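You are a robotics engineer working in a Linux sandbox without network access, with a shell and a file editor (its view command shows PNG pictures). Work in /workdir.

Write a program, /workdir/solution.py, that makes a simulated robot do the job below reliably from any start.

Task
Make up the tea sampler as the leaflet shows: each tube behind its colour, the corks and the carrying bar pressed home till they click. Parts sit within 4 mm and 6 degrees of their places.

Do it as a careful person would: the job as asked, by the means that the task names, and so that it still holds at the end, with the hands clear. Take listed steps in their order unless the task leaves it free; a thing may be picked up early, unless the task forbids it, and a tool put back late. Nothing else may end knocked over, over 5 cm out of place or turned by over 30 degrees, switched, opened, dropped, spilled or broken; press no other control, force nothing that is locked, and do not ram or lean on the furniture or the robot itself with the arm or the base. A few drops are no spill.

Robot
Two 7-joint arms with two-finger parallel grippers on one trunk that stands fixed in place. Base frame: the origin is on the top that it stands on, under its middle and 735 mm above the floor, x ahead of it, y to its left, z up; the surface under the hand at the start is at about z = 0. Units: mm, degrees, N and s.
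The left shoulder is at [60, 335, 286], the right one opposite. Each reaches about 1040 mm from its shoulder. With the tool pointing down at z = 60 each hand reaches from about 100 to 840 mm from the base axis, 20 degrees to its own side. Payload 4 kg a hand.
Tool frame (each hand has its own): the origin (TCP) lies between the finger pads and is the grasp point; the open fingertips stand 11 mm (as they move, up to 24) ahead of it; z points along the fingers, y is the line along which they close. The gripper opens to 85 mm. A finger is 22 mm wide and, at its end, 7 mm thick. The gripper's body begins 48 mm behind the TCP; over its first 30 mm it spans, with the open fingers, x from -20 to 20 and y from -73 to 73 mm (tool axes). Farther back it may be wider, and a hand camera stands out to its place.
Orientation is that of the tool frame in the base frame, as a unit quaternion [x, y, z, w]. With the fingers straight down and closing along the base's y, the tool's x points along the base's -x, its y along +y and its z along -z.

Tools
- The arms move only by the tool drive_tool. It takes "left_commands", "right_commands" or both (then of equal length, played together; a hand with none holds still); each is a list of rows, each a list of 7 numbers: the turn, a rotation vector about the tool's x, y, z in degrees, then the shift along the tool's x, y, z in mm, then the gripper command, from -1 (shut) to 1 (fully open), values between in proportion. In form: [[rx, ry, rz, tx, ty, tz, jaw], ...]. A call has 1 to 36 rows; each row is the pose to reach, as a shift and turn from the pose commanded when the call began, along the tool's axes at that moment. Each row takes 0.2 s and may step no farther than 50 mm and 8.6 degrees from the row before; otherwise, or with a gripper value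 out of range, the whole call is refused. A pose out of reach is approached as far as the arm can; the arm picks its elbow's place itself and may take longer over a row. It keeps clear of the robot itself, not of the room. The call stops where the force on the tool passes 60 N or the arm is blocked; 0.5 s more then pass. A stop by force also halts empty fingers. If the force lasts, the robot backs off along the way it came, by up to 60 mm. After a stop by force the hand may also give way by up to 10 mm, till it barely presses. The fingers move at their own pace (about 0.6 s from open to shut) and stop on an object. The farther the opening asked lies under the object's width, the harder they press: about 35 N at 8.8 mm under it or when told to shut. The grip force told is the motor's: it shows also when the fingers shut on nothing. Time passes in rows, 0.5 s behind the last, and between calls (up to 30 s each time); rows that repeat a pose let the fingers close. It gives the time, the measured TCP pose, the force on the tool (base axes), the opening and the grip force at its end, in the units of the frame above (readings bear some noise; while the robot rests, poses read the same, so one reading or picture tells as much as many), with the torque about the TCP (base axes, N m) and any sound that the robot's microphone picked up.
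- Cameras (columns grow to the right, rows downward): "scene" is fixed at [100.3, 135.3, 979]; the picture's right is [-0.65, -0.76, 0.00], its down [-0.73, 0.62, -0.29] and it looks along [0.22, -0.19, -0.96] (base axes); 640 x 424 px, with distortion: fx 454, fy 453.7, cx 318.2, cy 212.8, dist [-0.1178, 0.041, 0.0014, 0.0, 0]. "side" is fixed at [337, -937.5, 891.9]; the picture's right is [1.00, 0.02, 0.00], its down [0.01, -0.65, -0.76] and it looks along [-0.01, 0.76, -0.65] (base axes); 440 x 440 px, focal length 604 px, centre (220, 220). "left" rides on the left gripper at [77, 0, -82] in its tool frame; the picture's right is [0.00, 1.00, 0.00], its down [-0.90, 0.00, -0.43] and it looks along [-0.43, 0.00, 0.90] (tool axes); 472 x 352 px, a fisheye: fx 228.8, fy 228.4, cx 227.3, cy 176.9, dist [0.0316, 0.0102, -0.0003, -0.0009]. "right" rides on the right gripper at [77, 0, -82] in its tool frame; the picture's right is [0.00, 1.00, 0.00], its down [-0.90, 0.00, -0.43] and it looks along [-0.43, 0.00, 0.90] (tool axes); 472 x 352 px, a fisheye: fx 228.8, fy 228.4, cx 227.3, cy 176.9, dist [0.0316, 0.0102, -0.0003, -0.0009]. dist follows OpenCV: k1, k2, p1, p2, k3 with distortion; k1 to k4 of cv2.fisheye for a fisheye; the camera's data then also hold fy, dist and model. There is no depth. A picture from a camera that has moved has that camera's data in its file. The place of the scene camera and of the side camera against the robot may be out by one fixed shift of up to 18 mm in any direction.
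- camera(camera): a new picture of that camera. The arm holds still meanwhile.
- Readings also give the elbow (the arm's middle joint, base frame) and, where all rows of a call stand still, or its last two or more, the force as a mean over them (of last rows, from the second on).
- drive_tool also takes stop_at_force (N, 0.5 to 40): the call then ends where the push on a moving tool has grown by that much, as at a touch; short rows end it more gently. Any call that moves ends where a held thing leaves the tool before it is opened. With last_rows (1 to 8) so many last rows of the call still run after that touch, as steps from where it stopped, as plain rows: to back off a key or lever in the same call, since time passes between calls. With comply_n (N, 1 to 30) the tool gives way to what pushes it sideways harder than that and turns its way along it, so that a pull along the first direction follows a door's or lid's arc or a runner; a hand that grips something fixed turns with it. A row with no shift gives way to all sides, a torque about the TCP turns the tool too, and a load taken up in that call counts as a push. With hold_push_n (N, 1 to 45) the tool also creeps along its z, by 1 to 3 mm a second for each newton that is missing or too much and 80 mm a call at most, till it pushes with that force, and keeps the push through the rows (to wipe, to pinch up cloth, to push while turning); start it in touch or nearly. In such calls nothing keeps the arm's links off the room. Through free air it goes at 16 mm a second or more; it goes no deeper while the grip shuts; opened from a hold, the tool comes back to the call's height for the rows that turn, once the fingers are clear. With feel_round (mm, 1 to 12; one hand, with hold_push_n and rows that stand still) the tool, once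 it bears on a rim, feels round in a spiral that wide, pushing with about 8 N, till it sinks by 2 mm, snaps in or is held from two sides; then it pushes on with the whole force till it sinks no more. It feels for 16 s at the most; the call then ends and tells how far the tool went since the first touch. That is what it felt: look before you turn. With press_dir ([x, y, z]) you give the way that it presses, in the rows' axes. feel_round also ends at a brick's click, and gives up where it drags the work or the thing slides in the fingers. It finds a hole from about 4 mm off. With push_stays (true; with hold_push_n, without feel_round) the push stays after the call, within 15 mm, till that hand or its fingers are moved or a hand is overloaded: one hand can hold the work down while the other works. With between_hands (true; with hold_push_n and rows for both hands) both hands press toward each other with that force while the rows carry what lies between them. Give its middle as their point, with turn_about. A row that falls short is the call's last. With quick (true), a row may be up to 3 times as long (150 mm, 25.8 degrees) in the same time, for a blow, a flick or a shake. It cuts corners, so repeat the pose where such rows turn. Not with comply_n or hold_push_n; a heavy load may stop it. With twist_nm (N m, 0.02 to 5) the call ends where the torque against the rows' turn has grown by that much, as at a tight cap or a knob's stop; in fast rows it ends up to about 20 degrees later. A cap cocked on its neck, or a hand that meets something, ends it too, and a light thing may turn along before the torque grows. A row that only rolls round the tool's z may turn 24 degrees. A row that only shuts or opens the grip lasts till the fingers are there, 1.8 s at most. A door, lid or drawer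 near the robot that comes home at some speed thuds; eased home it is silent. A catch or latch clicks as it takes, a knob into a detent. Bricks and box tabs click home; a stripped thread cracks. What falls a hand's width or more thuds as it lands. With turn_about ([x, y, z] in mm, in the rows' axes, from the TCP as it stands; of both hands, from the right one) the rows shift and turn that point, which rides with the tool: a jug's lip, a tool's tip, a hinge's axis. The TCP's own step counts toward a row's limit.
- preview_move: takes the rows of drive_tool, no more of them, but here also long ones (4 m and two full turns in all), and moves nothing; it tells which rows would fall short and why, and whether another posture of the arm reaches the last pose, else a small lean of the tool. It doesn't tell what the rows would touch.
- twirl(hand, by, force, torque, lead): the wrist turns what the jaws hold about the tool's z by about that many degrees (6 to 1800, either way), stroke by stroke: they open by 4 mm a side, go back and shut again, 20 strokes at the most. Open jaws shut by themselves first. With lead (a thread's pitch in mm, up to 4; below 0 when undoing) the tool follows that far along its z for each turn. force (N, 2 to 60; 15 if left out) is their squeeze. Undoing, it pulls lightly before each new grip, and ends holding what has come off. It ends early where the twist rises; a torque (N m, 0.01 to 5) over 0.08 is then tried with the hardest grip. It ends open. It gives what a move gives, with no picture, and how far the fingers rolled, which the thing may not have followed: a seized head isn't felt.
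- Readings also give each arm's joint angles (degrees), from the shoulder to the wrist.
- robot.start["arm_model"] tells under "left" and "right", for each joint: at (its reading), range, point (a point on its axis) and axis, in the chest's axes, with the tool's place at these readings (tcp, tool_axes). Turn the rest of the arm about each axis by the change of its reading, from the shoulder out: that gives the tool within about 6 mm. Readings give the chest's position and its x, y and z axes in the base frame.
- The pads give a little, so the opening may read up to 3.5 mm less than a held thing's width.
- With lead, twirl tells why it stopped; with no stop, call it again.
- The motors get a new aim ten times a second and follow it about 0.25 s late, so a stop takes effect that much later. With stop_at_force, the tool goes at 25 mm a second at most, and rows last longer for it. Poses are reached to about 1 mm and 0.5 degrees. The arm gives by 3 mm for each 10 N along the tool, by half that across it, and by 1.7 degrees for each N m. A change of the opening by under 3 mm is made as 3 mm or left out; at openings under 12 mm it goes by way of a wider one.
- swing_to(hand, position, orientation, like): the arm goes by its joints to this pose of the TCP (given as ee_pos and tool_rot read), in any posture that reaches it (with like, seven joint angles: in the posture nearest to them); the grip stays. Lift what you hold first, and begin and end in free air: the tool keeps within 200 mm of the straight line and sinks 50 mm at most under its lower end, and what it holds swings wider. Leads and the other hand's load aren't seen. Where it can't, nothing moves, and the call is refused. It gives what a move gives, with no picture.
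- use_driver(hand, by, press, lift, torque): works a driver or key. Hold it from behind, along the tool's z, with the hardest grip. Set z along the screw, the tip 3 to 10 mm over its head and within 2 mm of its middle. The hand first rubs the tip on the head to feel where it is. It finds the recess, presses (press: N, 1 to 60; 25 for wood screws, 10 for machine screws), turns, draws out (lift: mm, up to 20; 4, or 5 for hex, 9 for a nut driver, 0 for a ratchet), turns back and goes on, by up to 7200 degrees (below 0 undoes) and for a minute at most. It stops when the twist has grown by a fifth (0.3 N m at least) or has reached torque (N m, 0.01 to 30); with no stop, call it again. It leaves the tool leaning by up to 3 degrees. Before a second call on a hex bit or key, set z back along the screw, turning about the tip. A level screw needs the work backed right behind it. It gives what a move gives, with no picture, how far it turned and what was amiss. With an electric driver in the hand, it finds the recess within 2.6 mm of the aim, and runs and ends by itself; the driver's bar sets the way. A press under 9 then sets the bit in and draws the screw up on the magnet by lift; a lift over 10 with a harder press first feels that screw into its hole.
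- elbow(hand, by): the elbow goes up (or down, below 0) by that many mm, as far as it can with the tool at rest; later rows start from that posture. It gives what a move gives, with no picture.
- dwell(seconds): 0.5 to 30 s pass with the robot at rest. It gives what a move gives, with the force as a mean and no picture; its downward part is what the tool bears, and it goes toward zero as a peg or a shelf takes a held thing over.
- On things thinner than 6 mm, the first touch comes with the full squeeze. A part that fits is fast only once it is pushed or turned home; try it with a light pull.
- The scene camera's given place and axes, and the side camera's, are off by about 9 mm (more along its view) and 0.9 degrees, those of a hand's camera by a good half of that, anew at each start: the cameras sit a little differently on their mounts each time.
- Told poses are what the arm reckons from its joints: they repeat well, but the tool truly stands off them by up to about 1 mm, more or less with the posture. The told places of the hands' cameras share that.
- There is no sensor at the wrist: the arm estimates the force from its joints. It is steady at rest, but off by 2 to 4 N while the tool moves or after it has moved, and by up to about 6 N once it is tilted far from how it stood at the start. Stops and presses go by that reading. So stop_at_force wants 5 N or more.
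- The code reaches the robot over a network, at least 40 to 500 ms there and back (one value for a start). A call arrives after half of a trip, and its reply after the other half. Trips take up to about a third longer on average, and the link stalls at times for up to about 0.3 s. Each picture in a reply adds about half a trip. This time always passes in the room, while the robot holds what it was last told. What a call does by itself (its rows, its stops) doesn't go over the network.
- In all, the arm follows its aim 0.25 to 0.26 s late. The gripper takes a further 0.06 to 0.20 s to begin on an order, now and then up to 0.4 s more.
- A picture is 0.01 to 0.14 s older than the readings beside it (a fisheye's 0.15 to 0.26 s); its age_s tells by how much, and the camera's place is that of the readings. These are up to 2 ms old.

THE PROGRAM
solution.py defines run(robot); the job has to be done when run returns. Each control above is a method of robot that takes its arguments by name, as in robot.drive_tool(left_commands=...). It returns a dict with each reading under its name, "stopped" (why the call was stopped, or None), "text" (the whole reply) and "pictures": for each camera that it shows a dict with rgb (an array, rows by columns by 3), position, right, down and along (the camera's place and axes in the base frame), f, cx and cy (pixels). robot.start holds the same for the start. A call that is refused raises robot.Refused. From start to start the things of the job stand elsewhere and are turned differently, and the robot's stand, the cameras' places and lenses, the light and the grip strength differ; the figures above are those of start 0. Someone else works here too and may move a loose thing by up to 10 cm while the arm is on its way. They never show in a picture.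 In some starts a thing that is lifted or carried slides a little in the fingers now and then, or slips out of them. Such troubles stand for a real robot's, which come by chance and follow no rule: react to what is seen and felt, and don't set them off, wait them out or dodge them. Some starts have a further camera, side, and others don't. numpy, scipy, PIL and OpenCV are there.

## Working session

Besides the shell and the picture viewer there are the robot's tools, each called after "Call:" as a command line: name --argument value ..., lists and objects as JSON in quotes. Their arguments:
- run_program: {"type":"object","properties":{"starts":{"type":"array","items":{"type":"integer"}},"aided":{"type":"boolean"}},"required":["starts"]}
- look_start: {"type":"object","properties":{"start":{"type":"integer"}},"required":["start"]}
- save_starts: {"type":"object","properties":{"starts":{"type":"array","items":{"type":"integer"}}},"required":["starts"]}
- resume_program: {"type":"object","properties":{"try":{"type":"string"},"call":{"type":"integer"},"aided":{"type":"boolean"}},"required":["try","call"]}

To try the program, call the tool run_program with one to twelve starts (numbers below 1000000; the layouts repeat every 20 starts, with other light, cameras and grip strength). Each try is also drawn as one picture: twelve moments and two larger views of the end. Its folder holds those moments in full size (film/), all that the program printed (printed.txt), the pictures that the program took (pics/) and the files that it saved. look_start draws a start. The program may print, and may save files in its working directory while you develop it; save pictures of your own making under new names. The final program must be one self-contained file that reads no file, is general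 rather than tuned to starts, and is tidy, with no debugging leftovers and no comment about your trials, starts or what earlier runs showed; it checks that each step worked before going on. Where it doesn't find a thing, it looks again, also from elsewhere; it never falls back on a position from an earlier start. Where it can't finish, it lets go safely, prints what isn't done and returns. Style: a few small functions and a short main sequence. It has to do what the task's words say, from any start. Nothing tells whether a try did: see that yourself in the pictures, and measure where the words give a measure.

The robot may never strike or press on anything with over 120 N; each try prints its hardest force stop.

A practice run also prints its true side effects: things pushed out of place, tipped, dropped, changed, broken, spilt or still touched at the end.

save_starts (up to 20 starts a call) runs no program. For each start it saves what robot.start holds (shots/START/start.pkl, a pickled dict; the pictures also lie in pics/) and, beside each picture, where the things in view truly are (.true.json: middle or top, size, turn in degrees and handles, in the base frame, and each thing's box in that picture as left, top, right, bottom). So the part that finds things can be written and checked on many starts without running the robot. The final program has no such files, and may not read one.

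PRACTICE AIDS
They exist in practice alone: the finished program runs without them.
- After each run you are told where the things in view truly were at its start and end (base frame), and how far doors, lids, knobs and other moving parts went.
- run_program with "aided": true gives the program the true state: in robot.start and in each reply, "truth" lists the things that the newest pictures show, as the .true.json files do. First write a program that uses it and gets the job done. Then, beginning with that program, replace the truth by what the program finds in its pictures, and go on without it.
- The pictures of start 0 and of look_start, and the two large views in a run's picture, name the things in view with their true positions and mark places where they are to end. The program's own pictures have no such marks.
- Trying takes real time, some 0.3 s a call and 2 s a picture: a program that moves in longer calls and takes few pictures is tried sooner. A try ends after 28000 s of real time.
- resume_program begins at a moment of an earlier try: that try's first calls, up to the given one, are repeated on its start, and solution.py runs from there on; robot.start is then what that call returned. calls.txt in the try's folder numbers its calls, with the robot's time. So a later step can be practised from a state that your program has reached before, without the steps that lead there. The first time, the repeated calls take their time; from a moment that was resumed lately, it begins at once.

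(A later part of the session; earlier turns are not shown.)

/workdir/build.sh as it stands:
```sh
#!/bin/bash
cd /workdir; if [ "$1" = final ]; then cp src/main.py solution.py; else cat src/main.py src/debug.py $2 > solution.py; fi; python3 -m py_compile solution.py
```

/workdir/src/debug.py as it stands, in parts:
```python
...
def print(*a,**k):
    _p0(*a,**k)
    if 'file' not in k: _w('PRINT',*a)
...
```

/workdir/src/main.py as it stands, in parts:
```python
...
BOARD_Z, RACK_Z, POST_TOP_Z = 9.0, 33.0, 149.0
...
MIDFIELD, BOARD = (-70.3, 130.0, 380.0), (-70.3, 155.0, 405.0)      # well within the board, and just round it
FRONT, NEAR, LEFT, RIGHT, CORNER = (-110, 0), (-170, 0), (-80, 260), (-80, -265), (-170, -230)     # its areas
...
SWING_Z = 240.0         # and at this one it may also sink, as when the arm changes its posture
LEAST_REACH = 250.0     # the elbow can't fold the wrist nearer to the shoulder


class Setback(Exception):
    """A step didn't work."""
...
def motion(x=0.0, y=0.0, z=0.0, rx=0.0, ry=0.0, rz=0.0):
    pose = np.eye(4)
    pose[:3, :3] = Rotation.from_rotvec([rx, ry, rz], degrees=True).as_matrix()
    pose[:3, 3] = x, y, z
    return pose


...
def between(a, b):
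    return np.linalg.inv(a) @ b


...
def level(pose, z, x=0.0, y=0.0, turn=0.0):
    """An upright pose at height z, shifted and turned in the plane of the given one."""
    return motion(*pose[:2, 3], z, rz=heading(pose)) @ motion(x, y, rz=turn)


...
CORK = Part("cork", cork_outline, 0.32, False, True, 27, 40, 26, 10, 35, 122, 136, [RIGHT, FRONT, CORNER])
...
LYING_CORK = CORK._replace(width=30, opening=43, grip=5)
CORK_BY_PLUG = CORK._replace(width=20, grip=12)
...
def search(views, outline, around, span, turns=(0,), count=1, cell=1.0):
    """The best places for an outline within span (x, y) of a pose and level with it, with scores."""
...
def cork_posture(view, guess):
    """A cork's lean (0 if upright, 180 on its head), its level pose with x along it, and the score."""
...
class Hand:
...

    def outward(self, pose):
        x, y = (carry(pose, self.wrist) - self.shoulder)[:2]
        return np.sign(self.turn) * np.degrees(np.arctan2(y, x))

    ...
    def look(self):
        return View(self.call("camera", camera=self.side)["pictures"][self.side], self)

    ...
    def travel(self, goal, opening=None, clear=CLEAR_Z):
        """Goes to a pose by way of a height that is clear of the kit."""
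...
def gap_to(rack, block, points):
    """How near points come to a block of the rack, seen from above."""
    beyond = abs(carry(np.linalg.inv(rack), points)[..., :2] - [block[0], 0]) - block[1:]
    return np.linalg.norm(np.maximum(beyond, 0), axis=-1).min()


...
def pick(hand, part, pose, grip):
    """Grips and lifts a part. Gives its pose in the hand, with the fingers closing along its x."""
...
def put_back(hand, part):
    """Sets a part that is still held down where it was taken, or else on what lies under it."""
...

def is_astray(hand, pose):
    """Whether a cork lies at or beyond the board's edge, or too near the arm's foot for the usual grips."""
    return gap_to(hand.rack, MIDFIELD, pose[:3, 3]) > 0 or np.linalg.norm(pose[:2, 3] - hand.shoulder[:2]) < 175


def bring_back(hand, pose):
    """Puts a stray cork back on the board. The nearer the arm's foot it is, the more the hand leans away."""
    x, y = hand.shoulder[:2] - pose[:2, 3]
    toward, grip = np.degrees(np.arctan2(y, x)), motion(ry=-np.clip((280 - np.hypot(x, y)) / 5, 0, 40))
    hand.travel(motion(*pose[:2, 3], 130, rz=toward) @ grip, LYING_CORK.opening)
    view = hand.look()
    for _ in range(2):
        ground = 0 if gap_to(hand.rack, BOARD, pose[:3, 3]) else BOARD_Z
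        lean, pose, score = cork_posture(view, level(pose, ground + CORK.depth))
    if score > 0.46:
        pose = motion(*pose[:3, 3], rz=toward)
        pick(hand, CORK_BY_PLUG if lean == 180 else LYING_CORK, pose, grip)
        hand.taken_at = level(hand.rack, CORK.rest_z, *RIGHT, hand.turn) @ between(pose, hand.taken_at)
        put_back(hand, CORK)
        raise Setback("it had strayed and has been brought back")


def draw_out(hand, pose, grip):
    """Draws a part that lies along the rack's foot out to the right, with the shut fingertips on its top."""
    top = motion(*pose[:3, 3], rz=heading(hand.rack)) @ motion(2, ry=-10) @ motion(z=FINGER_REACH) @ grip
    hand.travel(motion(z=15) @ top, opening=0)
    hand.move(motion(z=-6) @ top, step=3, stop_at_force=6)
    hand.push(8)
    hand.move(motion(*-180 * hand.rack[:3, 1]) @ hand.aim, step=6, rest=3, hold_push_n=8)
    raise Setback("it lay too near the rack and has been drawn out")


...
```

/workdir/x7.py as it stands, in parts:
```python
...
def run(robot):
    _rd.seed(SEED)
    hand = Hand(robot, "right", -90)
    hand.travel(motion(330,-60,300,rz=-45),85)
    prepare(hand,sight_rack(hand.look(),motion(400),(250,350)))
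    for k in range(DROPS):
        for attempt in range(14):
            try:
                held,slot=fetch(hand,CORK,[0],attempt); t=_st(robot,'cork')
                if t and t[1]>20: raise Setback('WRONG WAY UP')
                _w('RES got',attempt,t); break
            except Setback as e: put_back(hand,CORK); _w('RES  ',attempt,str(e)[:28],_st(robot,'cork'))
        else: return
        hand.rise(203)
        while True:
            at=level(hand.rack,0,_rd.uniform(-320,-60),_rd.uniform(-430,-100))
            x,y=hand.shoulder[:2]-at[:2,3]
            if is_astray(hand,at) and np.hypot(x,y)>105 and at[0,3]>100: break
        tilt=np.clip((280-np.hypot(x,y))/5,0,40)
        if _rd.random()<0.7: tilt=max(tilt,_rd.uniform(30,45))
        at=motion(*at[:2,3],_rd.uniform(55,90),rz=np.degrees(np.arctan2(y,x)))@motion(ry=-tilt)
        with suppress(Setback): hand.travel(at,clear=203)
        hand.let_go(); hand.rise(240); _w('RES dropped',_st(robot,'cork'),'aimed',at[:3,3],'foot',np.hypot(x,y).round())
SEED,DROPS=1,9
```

```bash
cd /workdir; d=$(ls -d runs/* | tail -1); echo $d; grep "RES" $d/log.txt | cut -c1-200; grep "out of reach\|blocked" $d/log.txt | cut -c1-300 | head -20
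```

```text
runs/054_start190
RES   0 none is in sight ([139.0, -241.0, 13.0], 180)
RES   1 it had strayed and has been  ([341.0, -369.0, 22.0], 180)
RES   2 it lay the wrong way up and  ([341.0, -373.0, 23.0], 94)
RES   3 it lay the wrong way up and  ([343.0, -380.0, 22.0], 0)
RES got 4 ([343.0, -381.0, 52.0], 1)
RES dropped ([160.0, -229.0, 13.0], 180) aimed [ 136.34 -254.43   63.93] foot 109.0
RES   0 none is in sight ([160.0, -229.0, 13.0], 180)
RES   1 it had strayed and has been  ([341.0, -368.0, 22.0], 180)
RES   2 it lay the wrong way up and  ([341.0, -372.0, 23.0], 94)
RES   3 it lay the wrong way up and  ([341.0, -380.0, 22.0], 0)
RES got 4 ([341.0, -380.0, 53.0], 1)
RES dropped ([104.0, -491.0, 13.0], 71) aimed [ 125.18 -524.71   70.15] foot 200.0
RES   0 none is in sight ([104.0, -491.0, 13.0], 71)
RES   1 none is in sight ([104.0, -491.0, 13.0], 71)
RES   2 it had strayed and has been  ([339.0, -369.0, 22.0], 71)
RES   3 the fingers missed it ([335.0, -370.0, 22.0], 71)
RES   4 it lay the wrong way up and  ([341.0, -376.0, 22.0], 0)
RES got 5 ([341.0, -376.0, 52.0], 1)
RES dropped ([300.0, -532.0, 14.0], 94) aimed [ 298.95 -533.77   63.01] foot 309.0
RES   0 it had strayed and has been  ([340.0, -368.0, 23.0], 94)
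RES   1 it lay the wrong way up and  ([340.0, -381.0, 22.0], 0)
RES got 2 ([340.0, -381.0, 52.0], 0)
RES dropped ([233.0, -448.0, 22.0], 0) aimed [ 108.73 -525.63   68.34] foot 196.0
RES got 0 ([233.0, -448.0, 53.0], 2)
RES dropped ([130.0, -323.0, 14.0], 94) aimed [ 157.4  -394.84   70.33] foot 112.0
RES   0 none is in sight ([130.0, -323.0, 14.0], 94)
RES   1 none is in sight ([130.0, -323.0, 14.0], 94)
RES   2 the right arm fell short ([133.0, -320.0, 13.0], 94)
RES   3 swing_to was refused: it fou ([133.0, -320.0, 13.0], 94)
RES   4 swing_to was refused: it fou ([133.0, -320.0, 13.0], 94)
RES   5 swing_to was refused: it fou ([133.0, -320.0, 13.0], 94)
RES   6 swing_to was refused: it fou ([133.0, -320.0, 13.0], 94)
RES   7 swing_to was refused: it fou ([133.0, -320.0, 13.0], 94)
RES   8 swing_to was refused: it fou ([133.0, -320.0, 13.0], 94)
RES   9 swing_to was refused: it fou ([133.0, -320.0, 13.0], 94)
RES   10 swing_to was refused: it fou ([133.0, -320.0, 13.0], 94)
RES   11 swing_to was refused: it fou ([133.0, -320.0, 13.0], 94)
RES   12 swing_to was refused: it fou ([133.0, -320.0, 13.0], 94)
RES   13 swing_to was refused: it fou ([133.0, -320.0, 13.0], 94)
#544 1691.4 r pick   [129.8, -323.9, 32.7] F [1.0, -2.2, -0.2] w 28.4 29.5 el [ 371 -392  563] j -10 49 -30 141 32 39 -37 ["right hand out of reach, approached as far as the arm can: row 1 (row 1: the arm would meet the robot's body; short by 14.0 mm and 0.0 degrees)"]
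#545 1692.3 r put_back   [129.7, -323.9, 32.6] F [1.0, -2.2, -0.2] w 28.4 29.4 el [ 371 -392  563] j -10 49 -30 141 32 39 -37 ["right hand out of reach, approached as far as the arm can: row 1 (row 1: the arm would meet the robot's body; short by 34.0 mm and 0.0 degrees)"]
#547 1693.5 r put_back   [129.7, -323.9, 32.7] F [1.0, -2.2, -0.2] w 28.4 30.0 el [ 371 -392  563] j -10 49 -30 141 32 39 -37 ["right hand out of reach, approached as far as the arm can: row 1 (row 1: the arm would meet the robot's body; short by 34.0 mm and 0.0 degrees)"]
#549 1694.6 r put_back   [129.7, -323.9, 32.7] F [1.0, -2.2, -0.2] w 28.4 29.5 el [ 371 -392  563] j -10 49 -30 141 32 39 -37 ["right hand out of reach, approached as far as the arm can: row 1 (row 1: the arm would meet the robot's body; short by 34.0 mm and 0.0 degrees)"]
#553 1699.0 r find   [129.8, -324.2, 31.1] F [0.7, -3.0, 0.0] w 40.0 0.0 el [ 372 -391  561] j -10 50 -29 141 32 39 -37 ["right hand out of reach, approached as far as the arm can: row 1 (row 1: the arm would meet the robot's body; short by 35.0 mm and 0.0 degrees)"]
#555 1700.8 r find   [129.8, -324.2, 31.1] F [0.8, -3.1, 0.0] w 40.0 0.1 el [ 372 -391  561] j -10 50 -29 141 32 39 -37 ["right hand out of reach, approached as far as the arm can: row 1 (row 1: the arm would meet the robot's body; short by 35.0 mm and 0.0 degrees)"]
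#557 1702.5 r find   [129.8, -324.2, 31.1] F [0.7, -3.1, 0.0] w 40.0 0.0 el [ 372 -391  561] j -10 50 -29 141 32 39 -37 ["right hand out of reach, approached as far as the arm can: row 1 (row 1: the arm would meet the robot's body; short by 35.0 mm and 0.0 degrees)"]
#559 1704.3 r find   [129.8, -324.2, 31.1] F [0.7, -3.1, 0.0] w 40.0 0.2 el [ 372 -391  561] j -10 50 -29 141 32 39 -37 ["right hand out of reach, approached as far as the arm can: row 1 (row 1: the arm would meet the robot's body; short by 35.0 mm and 0.0 degrees)"]
#561 1706.1 r find   [129.8, -324.2, 31.1] F [0.6, -3.2, 0.0] w 40.0 0.0 el [ 372 -391  561] j -10 50 -29 141 32 39 -37 ["right hand out of reach, approached as far as the arm can: row 1 (row 1: the arm would meet the robot's body; short by 35.0 mm and 0.0 degrees)"]
#563 1707.8 r find   [129.8, -324.2, 31.1] F [0.7, -3.1, 0.0] w 40.0 0.0 el [ 372 -391  561] j -10 50 -29 141 32 39 -37 ["right hand out of reach, approached as far as the arm can: row 1 (row 1: the arm would meet the robot's body; short by 35.0 mm and 0.0 degrees)"]
#565 1709.5 r find   [129.8, -324.2, 31.1] F [0.7, -3.1, 0.0] w 40.0 0.0 el [ 372 -391  561] j -10 50 -29 141 32 39 -37 ["right hand out of reach, approached as far as the arm can: row 1 (row 1: the arm would meet the robot's body; short by 35.0 mm and 0.0 degrees)"]
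#567 1711.2 r find   [129.8, -324.2, 31.1] F [0.6, -3.1, 0.0] w 40.0 0.1 el [ 372 -391  561] j -10 50 -29 141 32 39 -37 ["right hand out of reach, approached as far as the arm can: row 1 (row 1: the arm would meet the robot's body; short by 35.0 mm and 0.0 degrees)"]
#569 1713.0 r find   [129.8, -324.2, 31.1] F [0.7, -3.1, 0.0] w 40.0 0.0 el [ 372 -391  561] j -10 50 -29 141 32 39 -37 ["right hand out of reach, approached as far as the arm can: row 1 (row 1: the arm would meet the robot's body; short by 35.0 mm and 0.0 degrees)"]
#571 1714.7 r find   [129.8, -324.2, 31.1] F [0.6, -3.1, 0.0] w 40.0 0.1 el [ 372 -391  561] j -10 50 -29 141 32 39 -37 ["right hand out of reach, approached as far as the arm can: row 1 (row 1: the arm would meet the robot's body; short by 35.0 mm and 0.0 degrees)"]
#573 1716.4 r find   [129.8, -324.2, 31.1] F [0.6, -3.1, 0.0] w 40.0 0.0 el [ 372 -391  561] j -10 50 -29 141 32 39 -37 ["right hand out of reach, approached as far as the arm can: row 1 (row 1: the arm would meet the robot's body; short by 35.0 mm and 0.0 degrees)"]
```

```bash
cd /workdir; python3 - <<'EOF'
p='src/main.py'; s=open(p).read()
def rep(a,b):
    global s
    assert s.count(a)==1,a
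    s=s.replace(a,b)
a=s.index('def is_astray'); b=s.index('def draw_out')
s=s[:a]+'''def is_astray(hand, pose):
    """Whether a cork lies at or beyond the board's edge, or too near the arm's foot for the usual grips."""
    return gap_to(hand.rack, MIDFIELD, pose[:3, 3]) > 0 or hand.from_foot(pose) < 175


def bring_back(hand, pose):
    """Puts a stray cork back on the board. The nearer the arm's foot it is, the more the hand leans away."""
    x, y = hand.shoulder[:2] - pose[:2, 3]
    toward, distance = np.degrees(np.arctan2(y, x)), max(hand.from_foot(pose), FOOT_ROOM + 10)
    grip = motion(ry=min(0, distance - 290) / 5)
    hand.travel(motion(*hand.shoulder[:2], 130, rz=toward) @ motion(-distance) @ grip, LYING_CORK.opening)
    view = hand.look()
    for _ in range(2):
        ground = 0 if gap_to(hand.rack, BOARD, pose[:3, 3]) else BOARD_Z
        lean, pose, score = cork_posture(view, level(pose, ground + CORK.depth))
    if score > 0.46 and hand.from_foot(pose) > FOOT_ROOM:
        pose = motion(*pose[:3, 3], rz=toward)
        pick(hand, CORK_BY_PLUG if lean == 180 else LYING_CORK, pose, grip)
        hand.taken_at = level(hand.rack, CORK.rest_z, *RIGHT, hand.turn) @ between(pose, hand.taken_at)
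        put_back(hand, CORK)
        raise Setback("it had strayed and has been brought back")


'''+s[b:]
rep('''    def outward(self, pose):''','''    def from_foot(self, pose):
        return np.linalg.norm(pose[:2, 3] - self.shoulder[:2])

    def outward(self, pose):''')
rep('''nearer to the shoulder
''','''nearer to the shoulder
FOOT_ROOM = 92.0        # nor can the fingers work nearer to the middle of the arm's foot
''')
open(p,'w').write(s)
EOF
sed -i 's/SEED,DROPS=1,9/SEED,DROPS=2,9/; s/np.hypot(x,y)>105/np.hypot(x,y)>95/; s/(280-np.hypot/(290-np.hypot/' x7.py; sed -i 's/motion(330,-60,300,rz=-45)/motion(330,-20,300,rz=-45)/' x7.py;  ./build.sh dev x7.py; sed -n 290,296p runs/028_start131/calls.txt
```

```text
290 485.1 s swing_to
291 486.3 s drive_tool
292 486.5 s camera
293 489.1 s drive_tool
294 489.2 s camera
295 491.4 s drive_tool
296 491.5 s camera
```

Call:
resume_program --try "028_start131" --call 294 --aided true

```text
start 131: the program ran to its end; ended at 1249 s after 452 calls; force stops 0; side effects: none; picture: runs/055_start131/film.png
truly, at the start (base frame, mm): hole plate middle [263.0, 13.0, 21.0], turned -92.0 degrees; green tea tube middle [241.0, 196.0, 57.0], turned -90.0 degrees; yellow tea tube middle [241.0, 316.0, 57.0], turned -90.0 degrees; red tea tube middle [341.0, 226.0, 57.0], turned -90.0 degrees; blue tea tube middle [241.0, 256.0, 57.0], turned -90.0 degrees; white tea tube middle [341.0, 286.0, 57.0], turned -90.0 degrees; cork middle [236.0, -194.0, 22.0], turned -42.0 degrees; cork middle [251.0, -264.0, 22.0], turned -90.0 degrees; cork middle [251.0, -324.0, 22.0], turned -90.0 degrees; cork middle [331.0, -234.0, 22.0], turned -90.0 degrees; cork middle [331.0, -294.0, 22.0], turned -90.0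 degrees; carrying bar middle [191.0, -4.0, 26.0], turned -90.0 degrees; sampler leaflet middle [574.0, -116.0, 133.0], turned -92.0 degrees; sampler rack middle [363.0, -4.0, 79.0], turned -90.0 degrees; sampler work board middle [301.0, -4.0, 16.0], turned -90.0 degrees
truly, at the end (base frame, mm): hole plate middle [371.0, -4.0, 71.0], turned -90.0 degrees; green tea tube middle [370.0, 81.0, 75.0], turned -90.0 degrees; yellow tea tube middle [371.0, 39.0, 75.0], turned -90.0 degrees; red tea tube middle [372.0, -4.0, 75.0], turned -90.0 degrees; blue tea tube middle [372.0, -48.0, 75.0], turned -90.0 degrees; white tea tube middle [372.0, -90.0, 75.0], turned -90.0 degrees; cork middle [372.0, -48.0, 123.0], turned -101.0 degrees; cork middle [372.0, -4.0, 123.0], turned -151.0 degrees; cork middle [51.0, 248.0, 14.0], turned 10.0 degrees; cork middle [372.0, -90.0, 123.0], turned -90.0 degrees; cork middle [371.0, 39.0, 123.0], turned -90.0 degrees; carrying bar middle [191.0, -4.0, 26.0], turned -90.0 degrees; sampler rack middle [364.0, -4.0, 79.0], turned -90.0 degrees; sampler work board middle [301.0, -4.0, 16.0], turned -90.0 degrees; sampler leaflet middle [574.0, -116.0, 133.0], turned -92.0 degrees
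```

```bash
cd /workdir; d=$(ls -d runs/* | tail -1); echo $d; grep "RES" $d/log.txt | cut -c1-200; grep "out of reach\|blocked" $d/log.txt | cut -c1-300 | head -10
```

```text
runs/055_start131
RES got 0 ([251.0, -324.0, 53.0], 1)
RES dropped ([245.0, -330.0, 22.0], 180) aimed [ 223.89 -332.09   75.34] foot 166.0
RES   0 it lay the wrong way up and  ([290.0, -277.0, 23.0], 94)
RES   1 the fingers missed it ([285.0, -271.0, 22.0], 71)
RES   2 it lay the wrong way up and  ([285.0, -279.0, 22.0], 0)
RES got 3 ([285.0, -279.0, 52.0], 1)
RES dropped ([-31.0, 196.0, 14.0], 94) aimed [ 152.6  -194.92   88.23] foot 169.0
RES   0 none is in sight ([51.0, 248.0, 14.0], 94)
RES   1 none is in sight ([51.0, 248.0, 14.0], 94)
RES   2 none is in sight ([51.0, 248.0, 14.0], 94)
RES   3 none is in sight ([51.0, 248.0, 14.0], 94)
RES   4 none is in sight ([51.0, 248.0, 14.0], 94)
RES   5 none is in sight ([51.0, 248.0, 14.0], 94)
RES   6 none is in sight ([51.0, 248.0, 14.0], 94)
RES   7 none is in sight ([51.0, 248.0, 14.0], 94)
RES   8 none is in sight ([51.0, 248.0, 14.0], 94)
RES   9 none is in sight ([51.0, 248.0, 14.0], 94)
RES   10 none is in sight ([51.0, 248.0, 14.0], 94)
RES   11 the fingers missed it ([51.0, 248.0, 14.0], 94)
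RES   12 none is in sight ([51.0, 248.0, 14.0], 94)
RES   13 none is in sight ([51.0, 248.0, 14.0], 94)
```

```bash
cd /workdir; sed -i 's/SEED,DROPS=2,9/SEED,DROPS=3,9/; s/_rd.uniform(55,90)/_rd.uniform(48,62)/' x7.py;  ./build.sh dev x7.py
```

```text
(no output)
```

Call:
resume_program --try "028_start131" --call 294 --aided true

```text
start 131: the program ran to its end; ended at 1819 s after 752 calls; force stops 0; side effects: cork on the floor; picture: runs/056_start131/film.png
truly, at the start (base frame, mm): hole plate middle [263.0, 13.0, 21.0], turned -92.0 degrees; green tea tube middle [241.0, 196.0, 57.0], turned -90.0 degrees; yellow tea tube middle [241.0, 316.0, 57.0], turned -90.0 degrees; red tea tube middle [341.0, 226.0, 57.0], turned -90.0 degrees; blue tea tube middle [241.0, 256.0, 57.0], turned -90.0 degrees; white tea tube middle [341.0, 286.0, 57.0], turned -90.0 degrees; cork middle [236.0, -194.0, 22.0], turned -42.0 degrees; cork middle [251.0, -264.0, 22.0], turned -90.0 degrees; cork middle [251.0, -324.0, 22.0], turned -90.0 degrees; cork middle [331.0, -234.0, 22.0], turned -90.0 degrees; cork middle [331.0, -294.0, 22.0], turned -90.0 degrees; carrying bar middle [191.0, -4.0, 26.0], turned -90.0 degrees; sampler leaflet middle [574.0, -116.0, 133.0], turned -92.0 degrees; sampler rack middle [363.0, -4.0, 79.0], turned -90.0 degrees; sampler work board middle [301.0, -4.0, 16.0], turned -90.0 degrees
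truly, at the end (base frame, mm): hole plate middle [371.0, -4.0, 71.0], turned -90.0 degrees; green tea tube middle [370.0, 81.0, 75.0], turned -90.0 degrees; yellow tea tube middle [371.0, 39.0, 75.0], turned -90.0 degrees; red tea tube middle [372.0, -4.0, 75.0], turned -90.0 degrees; blue tea tube middle [372.0, -48.0, 75.0], turned -90.0 degrees; white tea tube middle [372.0, -90.0, 75.0], turned -90.0 degrees; cork middle [372.0, -48.0, 123.0], turned -101.0 degrees; cork middle [372.0, -4.0, 123.0], turned -151.0 degrees; cork middle [213.0, 333.0, -721.0], turned 153.0 degrees; cork middle [372.0, -90.0, 123.0], turned -90.0 degrees; cork middle [371.0, 39.0, 123.0], turned -90.0 degrees; carrying bar middle [191.0, -4.0, 26.0], turned -90.0 degrees; sampler rack middle [364.0, -4.0, 79.0], turned -90.0 degrees; sampler work board middle [301.0, -4.0, 16.0], turned -90.0 degrees; sampler leaflet middle [574.0, -116.0, 133.0], turned -92.0 degrees
```

```bash
cd /workdir; d=$(ls -d runs/* | tail -1); echo $d; grep "RES" $d/log.txt | cut -c1-200; grep "out of reach\|blocked" $d/log.txt | cut -c1-300 | head -10
```

```text
runs/056_start131
RES got 0 ([251.0, -324.0, 52.0], 1)
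RES dropped ([134.0, -218.0, 13.0], 180) aimed [ 113.05 -254.62   56.76] foot 98.0
RES   0 it had strayed and has been  ([291.0, -268.0, 22.0], 180)
RES   1 it lay the wrong way up and  ([293.0, -272.0, 22.0], 94)
RES   2 it lay the wrong way up and  ([290.0, -280.0, 22.0], 0)
RES got 3 ([291.0, -281.0, 53.0], 1)
RES dropped ([123.0, -84.0, 13.0], 180) aimed [ 112.06 -105.66   54.67] foot 236.0
RES   0 none is in sight ([123.0, -84.0, 13.0], 180)
RES   1 it had strayed and has been  ([291.0, -269.0, 22.0], 180)
RES   2 it lay the wrong way up and  ([292.0, -277.0, 22.0], 71)
RES   3 it lay the wrong way up and  ([291.0, -275.0, 22.0], 0)
RES got 4 ([292.0, -275.0, 53.0], 1)
RES dropped ([214.0, -387.0, 23.0], 94) aimed [ 217.37 -384.49   55.32] foot 167.0
RES   0 it had strayed and has been  ([285.0, -269.0, 22.0], 94)
RES   1 it lay the wrong way up and  ([292.0, -282.0, 22.0], 0)
RES got 2 ([292.0, -282.0, 53.0], 1)
RES dropped ([194.0, -334.0, 22.0], 71) aimed [ 204.88 -334.78   54.62] foot 147.0
RES   0 it had strayed and has been  ([291.0, -269.0, 22.0], 71)
RES   1 it lay the wrong way up and  ([292.0, -275.0, 22.0], 0)
RES got 2 ([291.0, -275.0, 53.0], 1)
RES dropped ([79.0, 349.0, -721.0], 94) aimed [ 153.85 -169.91   60.3 ] foot 191.0
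RES   0 none is in sight ([213.0, 333.0, -721.0], 94)
RES   1 none is in sight ([213.0, 333.0, -721.0], 94)
RES   2 the fingers missed it ([213.0, 333.0, -721.0], 94)
RES   3 none is in sight ([213.0, 333.0, -721.0], 94)
RES   4 none is in sight ([213.0, 333.0, -721.0], 94)
RES   5 none is in sight ([213.0, 333.0, -721.0], 94)
RES   6 none is in sight ([213.0, 333.0, -721.0], 94)
RES   7 none is in sight ([213.0, 333.0, -721.0], 94)
RES   8 none is in sight ([213.0, 333.0, -721.0], 94)
RES   9 none is in sight ([213.0, 333.0, -721.0], 94)
RES   10 none is in sight ([213.0, 333.0, -721.0], 94)
RES   11 none is in sight ([213.0, 333.0, -721.0], 94)
RES   12 none is in sight ([213.0, 333.0, -721.0], 94)
RES   13 none is in sight ([213.0, 333.0, -721.0], 94)
```

```bash
cd /workdir; for r in 055_start131 056_start131; do echo == $r; grep -B28 "the fingers missed it (\[\(51\|213\)" runs/$r/log.txt | grep "search\|cork_posture\|locate\|pick\|PIC\|bring" | cut -c1-210; done; echo; grep -h cork_posture runs/05[3-6]*/log.txt | python3 -c "
import sys,re,numpy as np
T=[];F=[]
for l in sys.stdin:
    m=re.search(r'lean (\d+) \[(.*?)\] score ([\d.]+) ?(?:TRUE (.*?) d \[(.*?)\])?',l)
    if not m: continue
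    ok=m.group(4)=='cork' and np.hypot(*map(float,m.group(5).split()[:2]))<6
    (T if ok else F).append((float(m.group(3)),int(m.group(1)),np.round(list(map(float,m.group(2).split()[:2]))).tolist()))
print('true',sorted(T)[:12]); print('false',sorted(F)[::-1][:25])"
```

```text
== 055_start131
#356 PIC 122_r_find
#358 PIC 123_r_find
    search (194,-123):0.37 (328,-95):0.36 (331,-127):0.34 (253,-91):0.34 (103,-276):0.29 (272,-115):0.28 (252,-136):0.26 (225,-113):0.25 (227,-66):0.22 (259,-371):0.22 (321,-371):0.21 (172,-371):0.21
#361 PIC 124_r_inspect
    locate cork_outline [ 258.9  -135.38   35.      0.      0.     -0.22] score 0.09 d [2.39 2.53 0.   0.   0.   0.  ] TRUE carrying bar d [  67.9  -131.38    1.  ] yaw -90.0 tilt 0
    cork_posture lean 71 [ 260.43 -116.47   89.78] score 0.49 TRUE carrying bar d [  69.43 -112.47    1.  ] yaw -90.0 tilt 0
#365 PIC 125_r_inspect
    locate cork_outline [249.29 -86.55  35.     0.     0.    -0.22] score 0.08 d [-3.39  4.33  0.    0.    0.    0.  ] TRUE carrying bar d [ 58.29 -82.55   1.  ] yaw -90.0 tilt 0
    cork_posture lean 71 [ 267.46 -106.34   89.78] score 0.40 TRUE carrying bar d [  76.46 -102.34    1.  ] yaw -90.0 tilt 0
#370 1178.9 r pick  {'stop_at_force': 12} [260.1, -116.0, 66.0] F [0.2, -0.2, 0.4] w 43.2 0.0 el [ 211 -228  665] j 36 26 -14 133 16 22 -153 
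#371 1181.0 r pick  {'stop_at_force': 8} [260.5, -116.4, 40.0] F [0.0, -0.8, 1.0] w 43.2 0.0 el [ 227 -202  650] j 39 30 -10 134 18 16 -155 
#372 1182.4 r pick   [260.5, -116.3, 40.9] F [0.3, -1.2, 3.3] w 0.0 20.2 el [ 226 -203  651] j 39 30 -10 134 18 17 -155 
#373 1183.8 r pick   [260.7, -116.4, 39.7] F [-0.2, -0.6, 1.7] w 42.8 0.2 el [ 227 -202  650] j 39 30 -10 134 18 16 -155 
== 056_start131
#451 PIC 113_r_find
    search (391,81):0.39 (333,-125):0.38 (375,-67):0.37 (394,114):0.35 (196,113):0.35 (335,-55):0.35 (332,88):0.33 (375,-153):0.33 (272,126):0.33 (359,153):0.33 (227,147):0.31 (377,36):0.31
#453 PIC 114_r_find
#455 PIC 115_r_find
    search (330,-127):0.38 (330,-84):0.37 (104,-278):0.35 (253,-92):0.34 (193,-123):0.34 (272,-116):0.32 (252,-137):0.26 (225,-111):0.25 (214,-141):0.22 (172,-372):0.22 (261,-371):0.21 (295,-93):0.20
#458 PIC 116_r_inspect
    locate cork_outline [249.67 -86.45  35.     0.     0.     0.02] score 0.05 d [-3.47  5.73  0.    0.    0.    0.  ] TRUE carrying bar d [ 58.67 -82.45   1.  ] yaw -90.0 tilt 0
    cork_posture lean 71 [ 261.39 -114.18   90.02] score 0.48 TRUE carrying bar d [  70.39 -110.18    1.  ] yaw -90.0 tilt 0
#459 1425.3 r bring_back   [253.0, -92.2, 200.4] F [-0.9, -0.3, -0.4] w 40.4 0.0 el [ 154 -326  696] j 7 14 -51 119 13 53 69 
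#460 1428.8 r bring_back   [122.5, -256.3, 199.8] F [-1.2, -1.1, 0.0] w 43.6 0.0 el [ 165 -292  692] j 23 16 -32 129 4 75 -9 
#461 1432.4 r bring_back  {'stop_at_force': 12} [122.0, -256.2, 130.4] F [-2.5, -0.8, 0.2] w 43.6 0.1 el [ 238 -248  658] j 26 28 -31 134 10 60 -17 
#462 PIC 117_r_bring_back
    cork_posture lean 0 [  82.19 -286.48    0.02] score 0.19 TRUE carrying bar d [-108.81 -282.48   -8.  ] yaw -90.0 tilt 0
    cork_posture lean 71 [  60.18 -278.78  120.02] score 0.26 TRUE carrying bar d [-130.82 -274.78   -8.  ] yaw -90.0 tilt 0
#466 1446.8 r pick  {'stop_at_force': 12} [261.0, -114.1, 65.8] F [-1.0, -0.3, 0.4] w 43.6 0.0 el [ 201 -218  666] j 40 25 -8 133 10 22 -146 
#467 1448.8 r pick  {'stop_at_force': 8} [261.5, -113.8, 40.1] F [-1.6, 0.1, 0.0] w 43.6 0.0 el [ 218 -193  651] j 42 30 -6 134 10 16 -147 
#468 1450.5 r pick   [261.6, -113.7, 40.8] F [-1.2, -0.2, 2.6] w 0.0 19.9 el [ 218 -194  651] j 42 30 -6 134 10 16 -147 
#469 1451.9 r pick   [261.8, -114.0, 39.9] F [-1.1, -0.2, -0.4] w 42.8 0.1 el [ 219 -193  651] j 42 30 -6 134 10 16 -147 

true [(0.43, 71, [301.0, -528.0]), (0.49, 94, [285.0, -269.0]), (0.53, 94, [299.0, -533.0]), (0.57, 71, [335.0, -371.0]), (0.57, 94, [340.0, -370.0]), (0.57, 94, [340.0, -367.0]), (0.59, 71, [340.0, -378.0]), (0.59, 94, [214.0, -387.0]), (0.59, 94, [342.0, -374.0]), (0.61, 0, [341.0, -383.0]), (0.61, 71, [335.0, -371.0]), (0.62, 71, [103.0, -492.0])]
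false [(0.57, 0, [341.0, -359.0]), (0.55, 180, [298.0, -269.0]), (0.52, 94, [232.0, -218.0]), (0.5, 94, [232.0, -219.0]), (0.49, 94, [232.0, -216.0]), (0.49, 71, [299.0, -199.0]), (0.49, 71, [260.0, -116.0]), (0.48, 71, [261.0, -114.0]), (0.46, 71, [259.0, -98.0]), (0.46, 71, [248.0, -99.0]), (0.45, 71, [274.0, -101.0]), (0.45, 71, [238.0, -207.0]), (0.44, 71, [274.0, -101.0]), (0.43, 94, [316.0, -201.0]), (0.43, 71, [260.0, -114.0]), (0.42, 71, [274.0, -101.0]), (0.42, 71, [239.0, -210.0]), (0.42, 71, [217.0, -205.0]), (0.41, 94, [261.0, -100.0]), (0.41, 71, [304.0, 8.0]), (0.41, 71, [259.0, 110.0]), (0.41, 71, [249.0, 110.0]), (0.4, 71, [267.0, -99.0]), (0.4, 71, [267.0, -106.0]), (0.4, 71, [267.0, -106.0])]
```

```bash
cd /workdir; cp src/main.py src/main_v8.py; tail -3 x5.py; ./build.sh dev x5.py; awk 'length>120' src/main.py; python3 -m pyflakes src/main.py 2>/dev/null; diff src/main_v7.py src/main.py
```

```text
        with suppress(Setback): hand.move(at)
        hand.let_go(); hand.adrift=True; hand.move(level(hand.aim,250)); _w('RES dropped',_st(robot,'carrying bar'))
SEED,DROPS,ZR,XR=2,14,(120,203),(-185,-125)
21c21,23
< FRONT, NEAR, LEFT, RIGHT = (-110, 0), (-170, 0), (-80, 260), (-80, -265)    # areas of the board
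---
> BAR_REST = (-180.3, 9.0, 130.0)
> MIDFIELD, BOARD = (-70.3, 130.0, 380.0), (-70.3, 155.0, 405.0)      # well within the board, and just round it
> FRONT, NEAR, LEFT, RIGHT, CORNER = (-110, 0), (-170, 0), (-80, 260), (-80, -265), (-170, -230)     # its areas
26a29
> FOOT_ROOM = 92.0        # nor can the fingers work nearer to the middle of the arm's foot
138c141
< CORK = Part("cork", cork_outline, 0.32, False, True, 27, 40, 26, 10, 35, 122, 136, [RIGHT, FRONT])
---
> CORK = Part("cork", cork_outline, 0.32, False, True, 27, 40, 26, 10, 35, 122, 136, [RIGHT, FRONT, CORNER])
347a351,361
>     def from_foot(self, pose):
>         return np.linalg.norm(pose[:2, 3] - self.shoulder[:2])
> 
>     def outward(self, pose):
>         x, y = (carry(pose, self.wrist) - self.shoulder)[:2]
>         return np.sign(self.turn) * np.degrees(np.arctan2(y, x))
> 
>     def roll(self, pose):
>         """Roughly the last joint's angle at a pose. For a little beyond its end, the elbow makes up."""
>         return (80 + self.outward(pose) + np.sign(self.turn) * (self.turn - heading(pose)) + 160) % 360 - 160
> 
349,350c363,364
<         """How far the wrist is turned inward from its usual heading. It can go farther outward than inward."""
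<         return (np.sign(self.turn) * (self.turn - heading(pose)) + 215) % 360 - 215
---
>         """How far the hand is turned inward from its usual heading, by the way that the last joint can go."""
>         return self.roll(pose) - 80 - self.outward(pose)
354,356c368
<         x, y = pose[:2, 3] - self.shoulder[:2]
<         outward = np.sign(self.turn) * np.degrees(np.arctan2(y, x))
<         return [-15 - outward, 20, -20, 100, 10, 65, 80 + outward + self.twist(pose)]
---
>         return [-15 - self.outward(pose), 20, -20, 100, 10, 65, self.roll(pose)]
421,423c433,437
<         if abs(self.twist(goal) - self.twist(self.aim)) > 170:
<             self.move(motion(*self.aim[:3, 3], rz=self.turn))
<         self.move(motion(z=max(0, clear - goal[2, 3])) @ goal, opening)
---
>         above = motion(z=max(0, clear - goal[2, 3])) @ goal
>         twist = self.twist(goal) - self.twist(self.aim)
>         if abs(twist) > 170:
>             self.move(motion(*(self.aim + above)[:3, 3] / 2, rz=heading(self.aim) - np.sign(self.turn) * twist / 2))
>         self.move(above, opening)
543a558
>     blocks = (BASE, BAR_REST) if part is CORK else (BASE,)
545c560
<             if score > min(part.match, 0.38) and gap_to(hand.rack, BASE, pose[:3, 3]) > 5]
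---
>             if score > min(part.match, 0.38) and all(gap_to(hand.rack, block, pose[:3, 3]) > 5 for block in blocks)]
579,580c594
<         twist = hand.twist(pose @ grip)
<         askew = abs(twist - (0, -75, 45)[attempt % 3]) + 3 * abs(turn) * (part is LYING_CORK)
---
>         askew = abs(hand.twist(pose @ grip) - (0, -75, 45)[attempt % 3]) + 3 * abs(turn) * (part is LYING_CORK)
583c597
<         if room > -3 and -200 < twist < 110:
---
>         if room > -3 and abs(hand.roll(pose @ grip)) < 150:
735a750,772
> def is_astray(hand, pose):
>     """Whether a cork lies at or beyond the board's edge, or too near the arm's foot for the usual grips."""
>     return gap_to(hand.rack, MIDFIELD, pose[:3, 3]) > 0 or hand.from_foot(pose) < 175
> 
> 
> def bring_back(hand, pose):
>     """Puts a stray cork back on the board. The nearer the arm's foot it is, the more the hand leans away."""
>     x, y = hand.shoulder[:2] - pose[:2, 3]
>     toward, distance = np.degrees(np.arctan2(y, x)), max(hand.from_foot(pose), FOOT_ROOM + 10)
>     grip = motion(ry=min(0, distance - 290) / 5)
>     hand.travel(motion(*hand.shoulder[:2], 130, rz=toward) @ motion(-distance) @ grip, LYING_CORK.opening)
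>     view = hand.look()
>     for _ in range(2):
>         ground = 0 if gap_to(hand.rack, BOARD, pose[:3, 3]) else BOARD_Z
>         lean, pose, score = cork_posture(view, level(pose, ground + CORK.depth))
>     if score > 0.46 and hand.from_foot(pose) > FOOT_ROOM:
>         pose = motion(*pose[:3, 3], rz=toward)
>         pick(hand, CORK_BY_PLUG if lean == 180 else LYING_CORK, pose, grip)
>         hand.taken_at = level(hand.rack, CORK.rest_z, *RIGHT, hand.turn) @ between(pose, hand.taken_at)
>         put_back(hand, CORK)
>         raise Setback("it had strayed and has been brought back")
> 
> 
760c797
<     found, fallen = find(hand, part, attempt), []
---
>     found, fallen, strays = find(hand, part, attempt), [], []
761a799,801
>         if part is CORK and is_astray(hand, guess):
>             strays.append(guess)
>             continue
774a815,816
>     if strays:
>         bring_back(hand, strays[0])
```

Call:
resume_program --try "028_start131" --call 320 --aided true

```text
start 131: the program ran to its end; ended at 2013 s after 892 calls; force stops 0; side effects: sampler handle was dropped, not set down; picture: runs/057_start131/film.png
truly, at the start (base frame, mm): hole plate middle [263.0, 13.0, 21.0], turned -92.0 degrees; green tea tube middle [241.0, 196.0, 57.0], turned -90.0 degrees; yellow tea tube middle [241.0, 316.0, 57.0], turned -90.0 degrees; red tea tube middle [341.0, 226.0, 57.0], turned -90.0 degrees; blue tea tube middle [241.0, 256.0, 57.0], turned -90.0 degrees; white tea tube middle [341.0, 286.0, 57.0], turned -90.0 degrees; cork middle [236.0, -194.0, 22.0], turned -42.0 degrees; cork middle [251.0, -264.0, 22.0], turned -90.0 degrees; cork middle [251.0, -324.0, 22.0], turned -90.0 degrees; cork middle [331.0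, -234.0, 22.0], turned -90.0 degrees; cork middle [331.0, -294.0, 22.0], turned -90.0 degrees; carrying bar middle [191.0, -4.0, 26.0], turned -90.0 degrees; sampler leaflet middle [574.0, -116.0, 133.0], turned -92.0 degrees; sampler rack middle [363.0, -4.0, 79.0], turned -90.0 degrees; sampler work board middle [301.0, -4.0, 16.0], turned -90.0 degrees
truly, at the end (base frame, mm): hole plate middle [371.0, -4.0, 71.0], turned -90.0 degrees; green tea tube middle [371.0, 82.0, 75.0], turned -90.0 degrees; yellow tea tube middle [371.0, 39.0, 75.0], turned -90.0 degrees; red tea tube middle [372.0, -4.0, 75.0], turned -90.0 degrees; blue tea tube middle [372.0, -47.0, 75.0], turned -90.0 degrees; white tea tube middle [372.0, -90.0, 75.0], turned -90.0 degrees; cork middle [372.0, -47.0, 123.0], turned -101.0 degrees; cork middle [372.0, -4.0, 123.0], turned -151.0 degrees; cork middle [371.0, 82.0, 123.0], turned -119.0 degrees; cork middle [372.0, -90.0, 123.0], turned -90.0 degrees; cork middle [371.0, 39.0, 123.0], turned -90.0 degrees; carrying bar middle [225.0, -2.0, 21.0], turned -90.0 degrees; sampler work board middle [301.0, -4.0, 16.0], turned -90.0 degrees; sampler rack middle [364.0, -4.0, 79.0], turned -90.0 degrees; sampler leaflet middle [574.0, -116.0, 133.0], turned -92.0 degrees
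```

```bash
cd /workdir; d=$(ls -d runs/* | tail -1); echo $d; grep "RES" $d/log.txt | cut -c1-200; grep "out of reach\|blocked" $d/log.txt | cut -c1-300 | head -10; ./build.sh dev
```

```text
runs/057_start131
RES got 0 ([190.0, -4.0, 56.0], 0, -90.0)
RES dropped ([250.0, -15.0, 26.0], 0, -93.0)
RES got 0 ([249.0, -15.0, 55.0], 0, -93.0)
RES dropped ([246.0, -4.0, 26.0], 180, -85.0)
RES   0 it lay the wrong way up and  ([293.0, -273.0, 18.0], 90, -150.0)
RES   1 it lay the wrong way up and  ([292.0, -274.0, 18.0], 0, -150.0)
RES got 2 ([292.0, -274.0, 48.0], 0, -150.0)
RES dropped ([226.0, 3.0, 21.0], 54, -90.0)
RES   0 the fingers missed it ([223.0, 4.0, 18.0], 0, -91.0)
RES got 1 ([222.0, 4.0, 47.0], 0, -91.0)
RES dropped ([193.0, -17.0, 23.0], 91, -105.0)
RES   0 it lay the wrong way up and  ([293.0, -272.0, 18.0], 0, -148.0)
RES got 1 ([293.0, -272.0, 48.0], 0, -148.0)
RES dropped ([219.0, -7.0, 18.0], 90, -90.0)
RES   0 it lay the wrong way up and  ([293.0, -275.0, 18.0], 0, -150.0)
RES got 1 ([293.0, -275.0, 47.0], 0, -150.0)
RES dropped ([211.0, -4.0, 23.0], 2, -83.0)
RES got 0 ([210.0, -4.0, 52.0], 2, -83.0)
RES dropped ([234.0, 6.0, 22.0], 2, -82.0)
RES got 0 ([234.0, 5.0, 52.0], 2, -82.0)
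RES dropped ([250.0, 12.0, 26.0], 0, -93.0)
RES got 0 ([249.0, 11.0, 57.0], 0, -93.0)
RES dropped ([224.0, -2.0, 21.0], 53, -89.0)
RES   0 the fingers missed it ([224.0, -2.0, 21.0], 31, -90.0)
RES got 1 ([217.0, -2.0, 48.0], 0, -90.0)
RES dropped ([221.0, 13.0, 18.0], 90, -90.0)
RES   0 it lay the wrong way up and  ([294.0, -275.0, 18.0], 0, -150.0)
RES got 1 ([294.0, -275.0, 47.0], 0, -150.0)
RES dropped ([216.0, -15.0, 21.0], 54, -90.0)
RES   0 the fingers missed it ([217.0, -15.0, 21.0], 60, -90.0)
RES   1 the fingers missed it ([216.0, -15.0, 18.0], 90, -90.0)
RES   2 it lay the wrong way up and  ([292.0, -274.0, 18.0], 0, -150.0)
RES got 3 ([293.0, -274.0, 47.0], 0, -150.0)
RES dropped ([251.0, 9.0, 26.0], 90, -96.0)
RES   0 it lay the wrong way up and  ([292.0, -275.0, 18.0], 0, -150.0)
RES got 1 ([293.0, -275.0, 48.0], 0, -150.0)
RES dropped ([225.0, -2.0, 21.0], 61, -90.0)
RES   0 the fingers missed it ([225.0, -2.0, 21.0], 61, -90.0)
RES   1 the fingers missed it ([225.0, -2.0, 21.0], 61, -90.0)
RES   2 the fingers didn't get down  ([225.0, -2.0, 21.0], 60, -90.0)
RES   3 the fingers missed it ([225.0, -2.0, 21.0], 61, -90.0)
RES   4 the fingers missed it ([225.0, -2.0, 21.0], 61, -90.0)
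RES   5 the fingers missed it ([225.0, -2.0, 21.0], 61, -90.0)
RES   6 the fingers missed it ([225.0, -2.0, 21.0], 61, -90.0)
RES   7 the fingers missed it ([225.0, -2.0, 21.0], 61, -90.0)
RES   8 the fingers didn't get down  ([225.0, -2.0, 21.0], 61, -90.0)
RES   9 the fingers missed it ([225.0, -2.0, 21.0], 61, -90.0)
RES   10 the fingers missed it ([225.0, -2.0, 21.0], 61, -90.0)
RES   11 the fingers didn't get down  ([225.0, -2.0, 21.0], 61, -90.0)
```

Call:
run_program --starts '[190]'

```text
start 190: the program ran to its end; ended at 662 s after 371 calls; force stops 0; side effects: none; picture: runs/058_start190/film.png
truly, at the start (base frame, mm): hole plate middle [311.0, -104.0, 21.0], turned -90.0 degrees; green tea tube middle [291.0, 96.0, 57.0], turned -90.0 degrees; yellow tea tube middle [291.0, 216.0, 57.0], turned -90.0 degrees; red tea tube middle [391.0, 126.0, 57.0], turned -90.0 degrees; blue tea tube middle [291.0, 156.0, 57.0], turned -90.0 degrees; white tea tube middle [391.0, 186.0, 57.0], turned -90.0 degrees; cork middle [301.0, -304.0, 22.0], turned -90.0 degrees; cork middle [301.0, -364.0, 22.0], turned -90.0 degrees; cork middle [301.0, -424.0, 22.0], turned -90.0 degrees; cork middle [381.0, -334.0, 22.0], turned -90.0 degrees; cork middle [381.0, -394.0, 22.0], turned -90.0 degrees; carrying bar middle [241.0, -104.0, 26.0], turned -90.0 degrees; sampler leaflet middle [626.0, -223.0, 133.0], turned -91.0 degrees; sampler rack middle [413.0, -104.0, 79.0], turned -90.0 degrees; sampler work board middle [351.0, -104.0, 16.0], turned -90.0 degrees
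truly, at the end (base frame, mm): hole plate middle [422.0, -103.0, 71.0], turned -90.0 degrees; green tea tube middle [422.0, -18.0, 75.0], turned -90.0 degrees; yellow tea tube middle [422.0, -61.0, 75.0], turned -90.0 degrees; red tea tube middle [422.0, -104.0, 75.0], turned -90.0 degrees; blue tea tube middle [422.0, -147.0, 75.0], turned -90.0 degrees; white tea tube middle [422.0, -190.0, 75.0], turned -79.0 degrees; cork middle [422.0, -190.0, 123.0], turned -90.0 degrees; cork middle [422.0, -61.0, 123.0], turned -90.0 degrees; cork middle [422.0, -18.0, 123.0], turned -90.0 degrees; cork middle [422.0, -147.0, 123.0], turned -140.0 degrees; cork middle [422.0, -104.0, 123.0], turned -90.0 degrees; carrying bar middle [421.0, -104.0, 147.0], turned -90.0 degrees; sampler leaflet middle [626.0, -223.0, 133.0], turned -91.0 degrees; sampler work board middle [351.0, -104.0, 16.0], turned -90.0 degrees; sampler rack middle [414.0, -104.0, 79.0], turned -90.0 degrees
hole plate: it slipped from the fingers
All parts are in their places.
```

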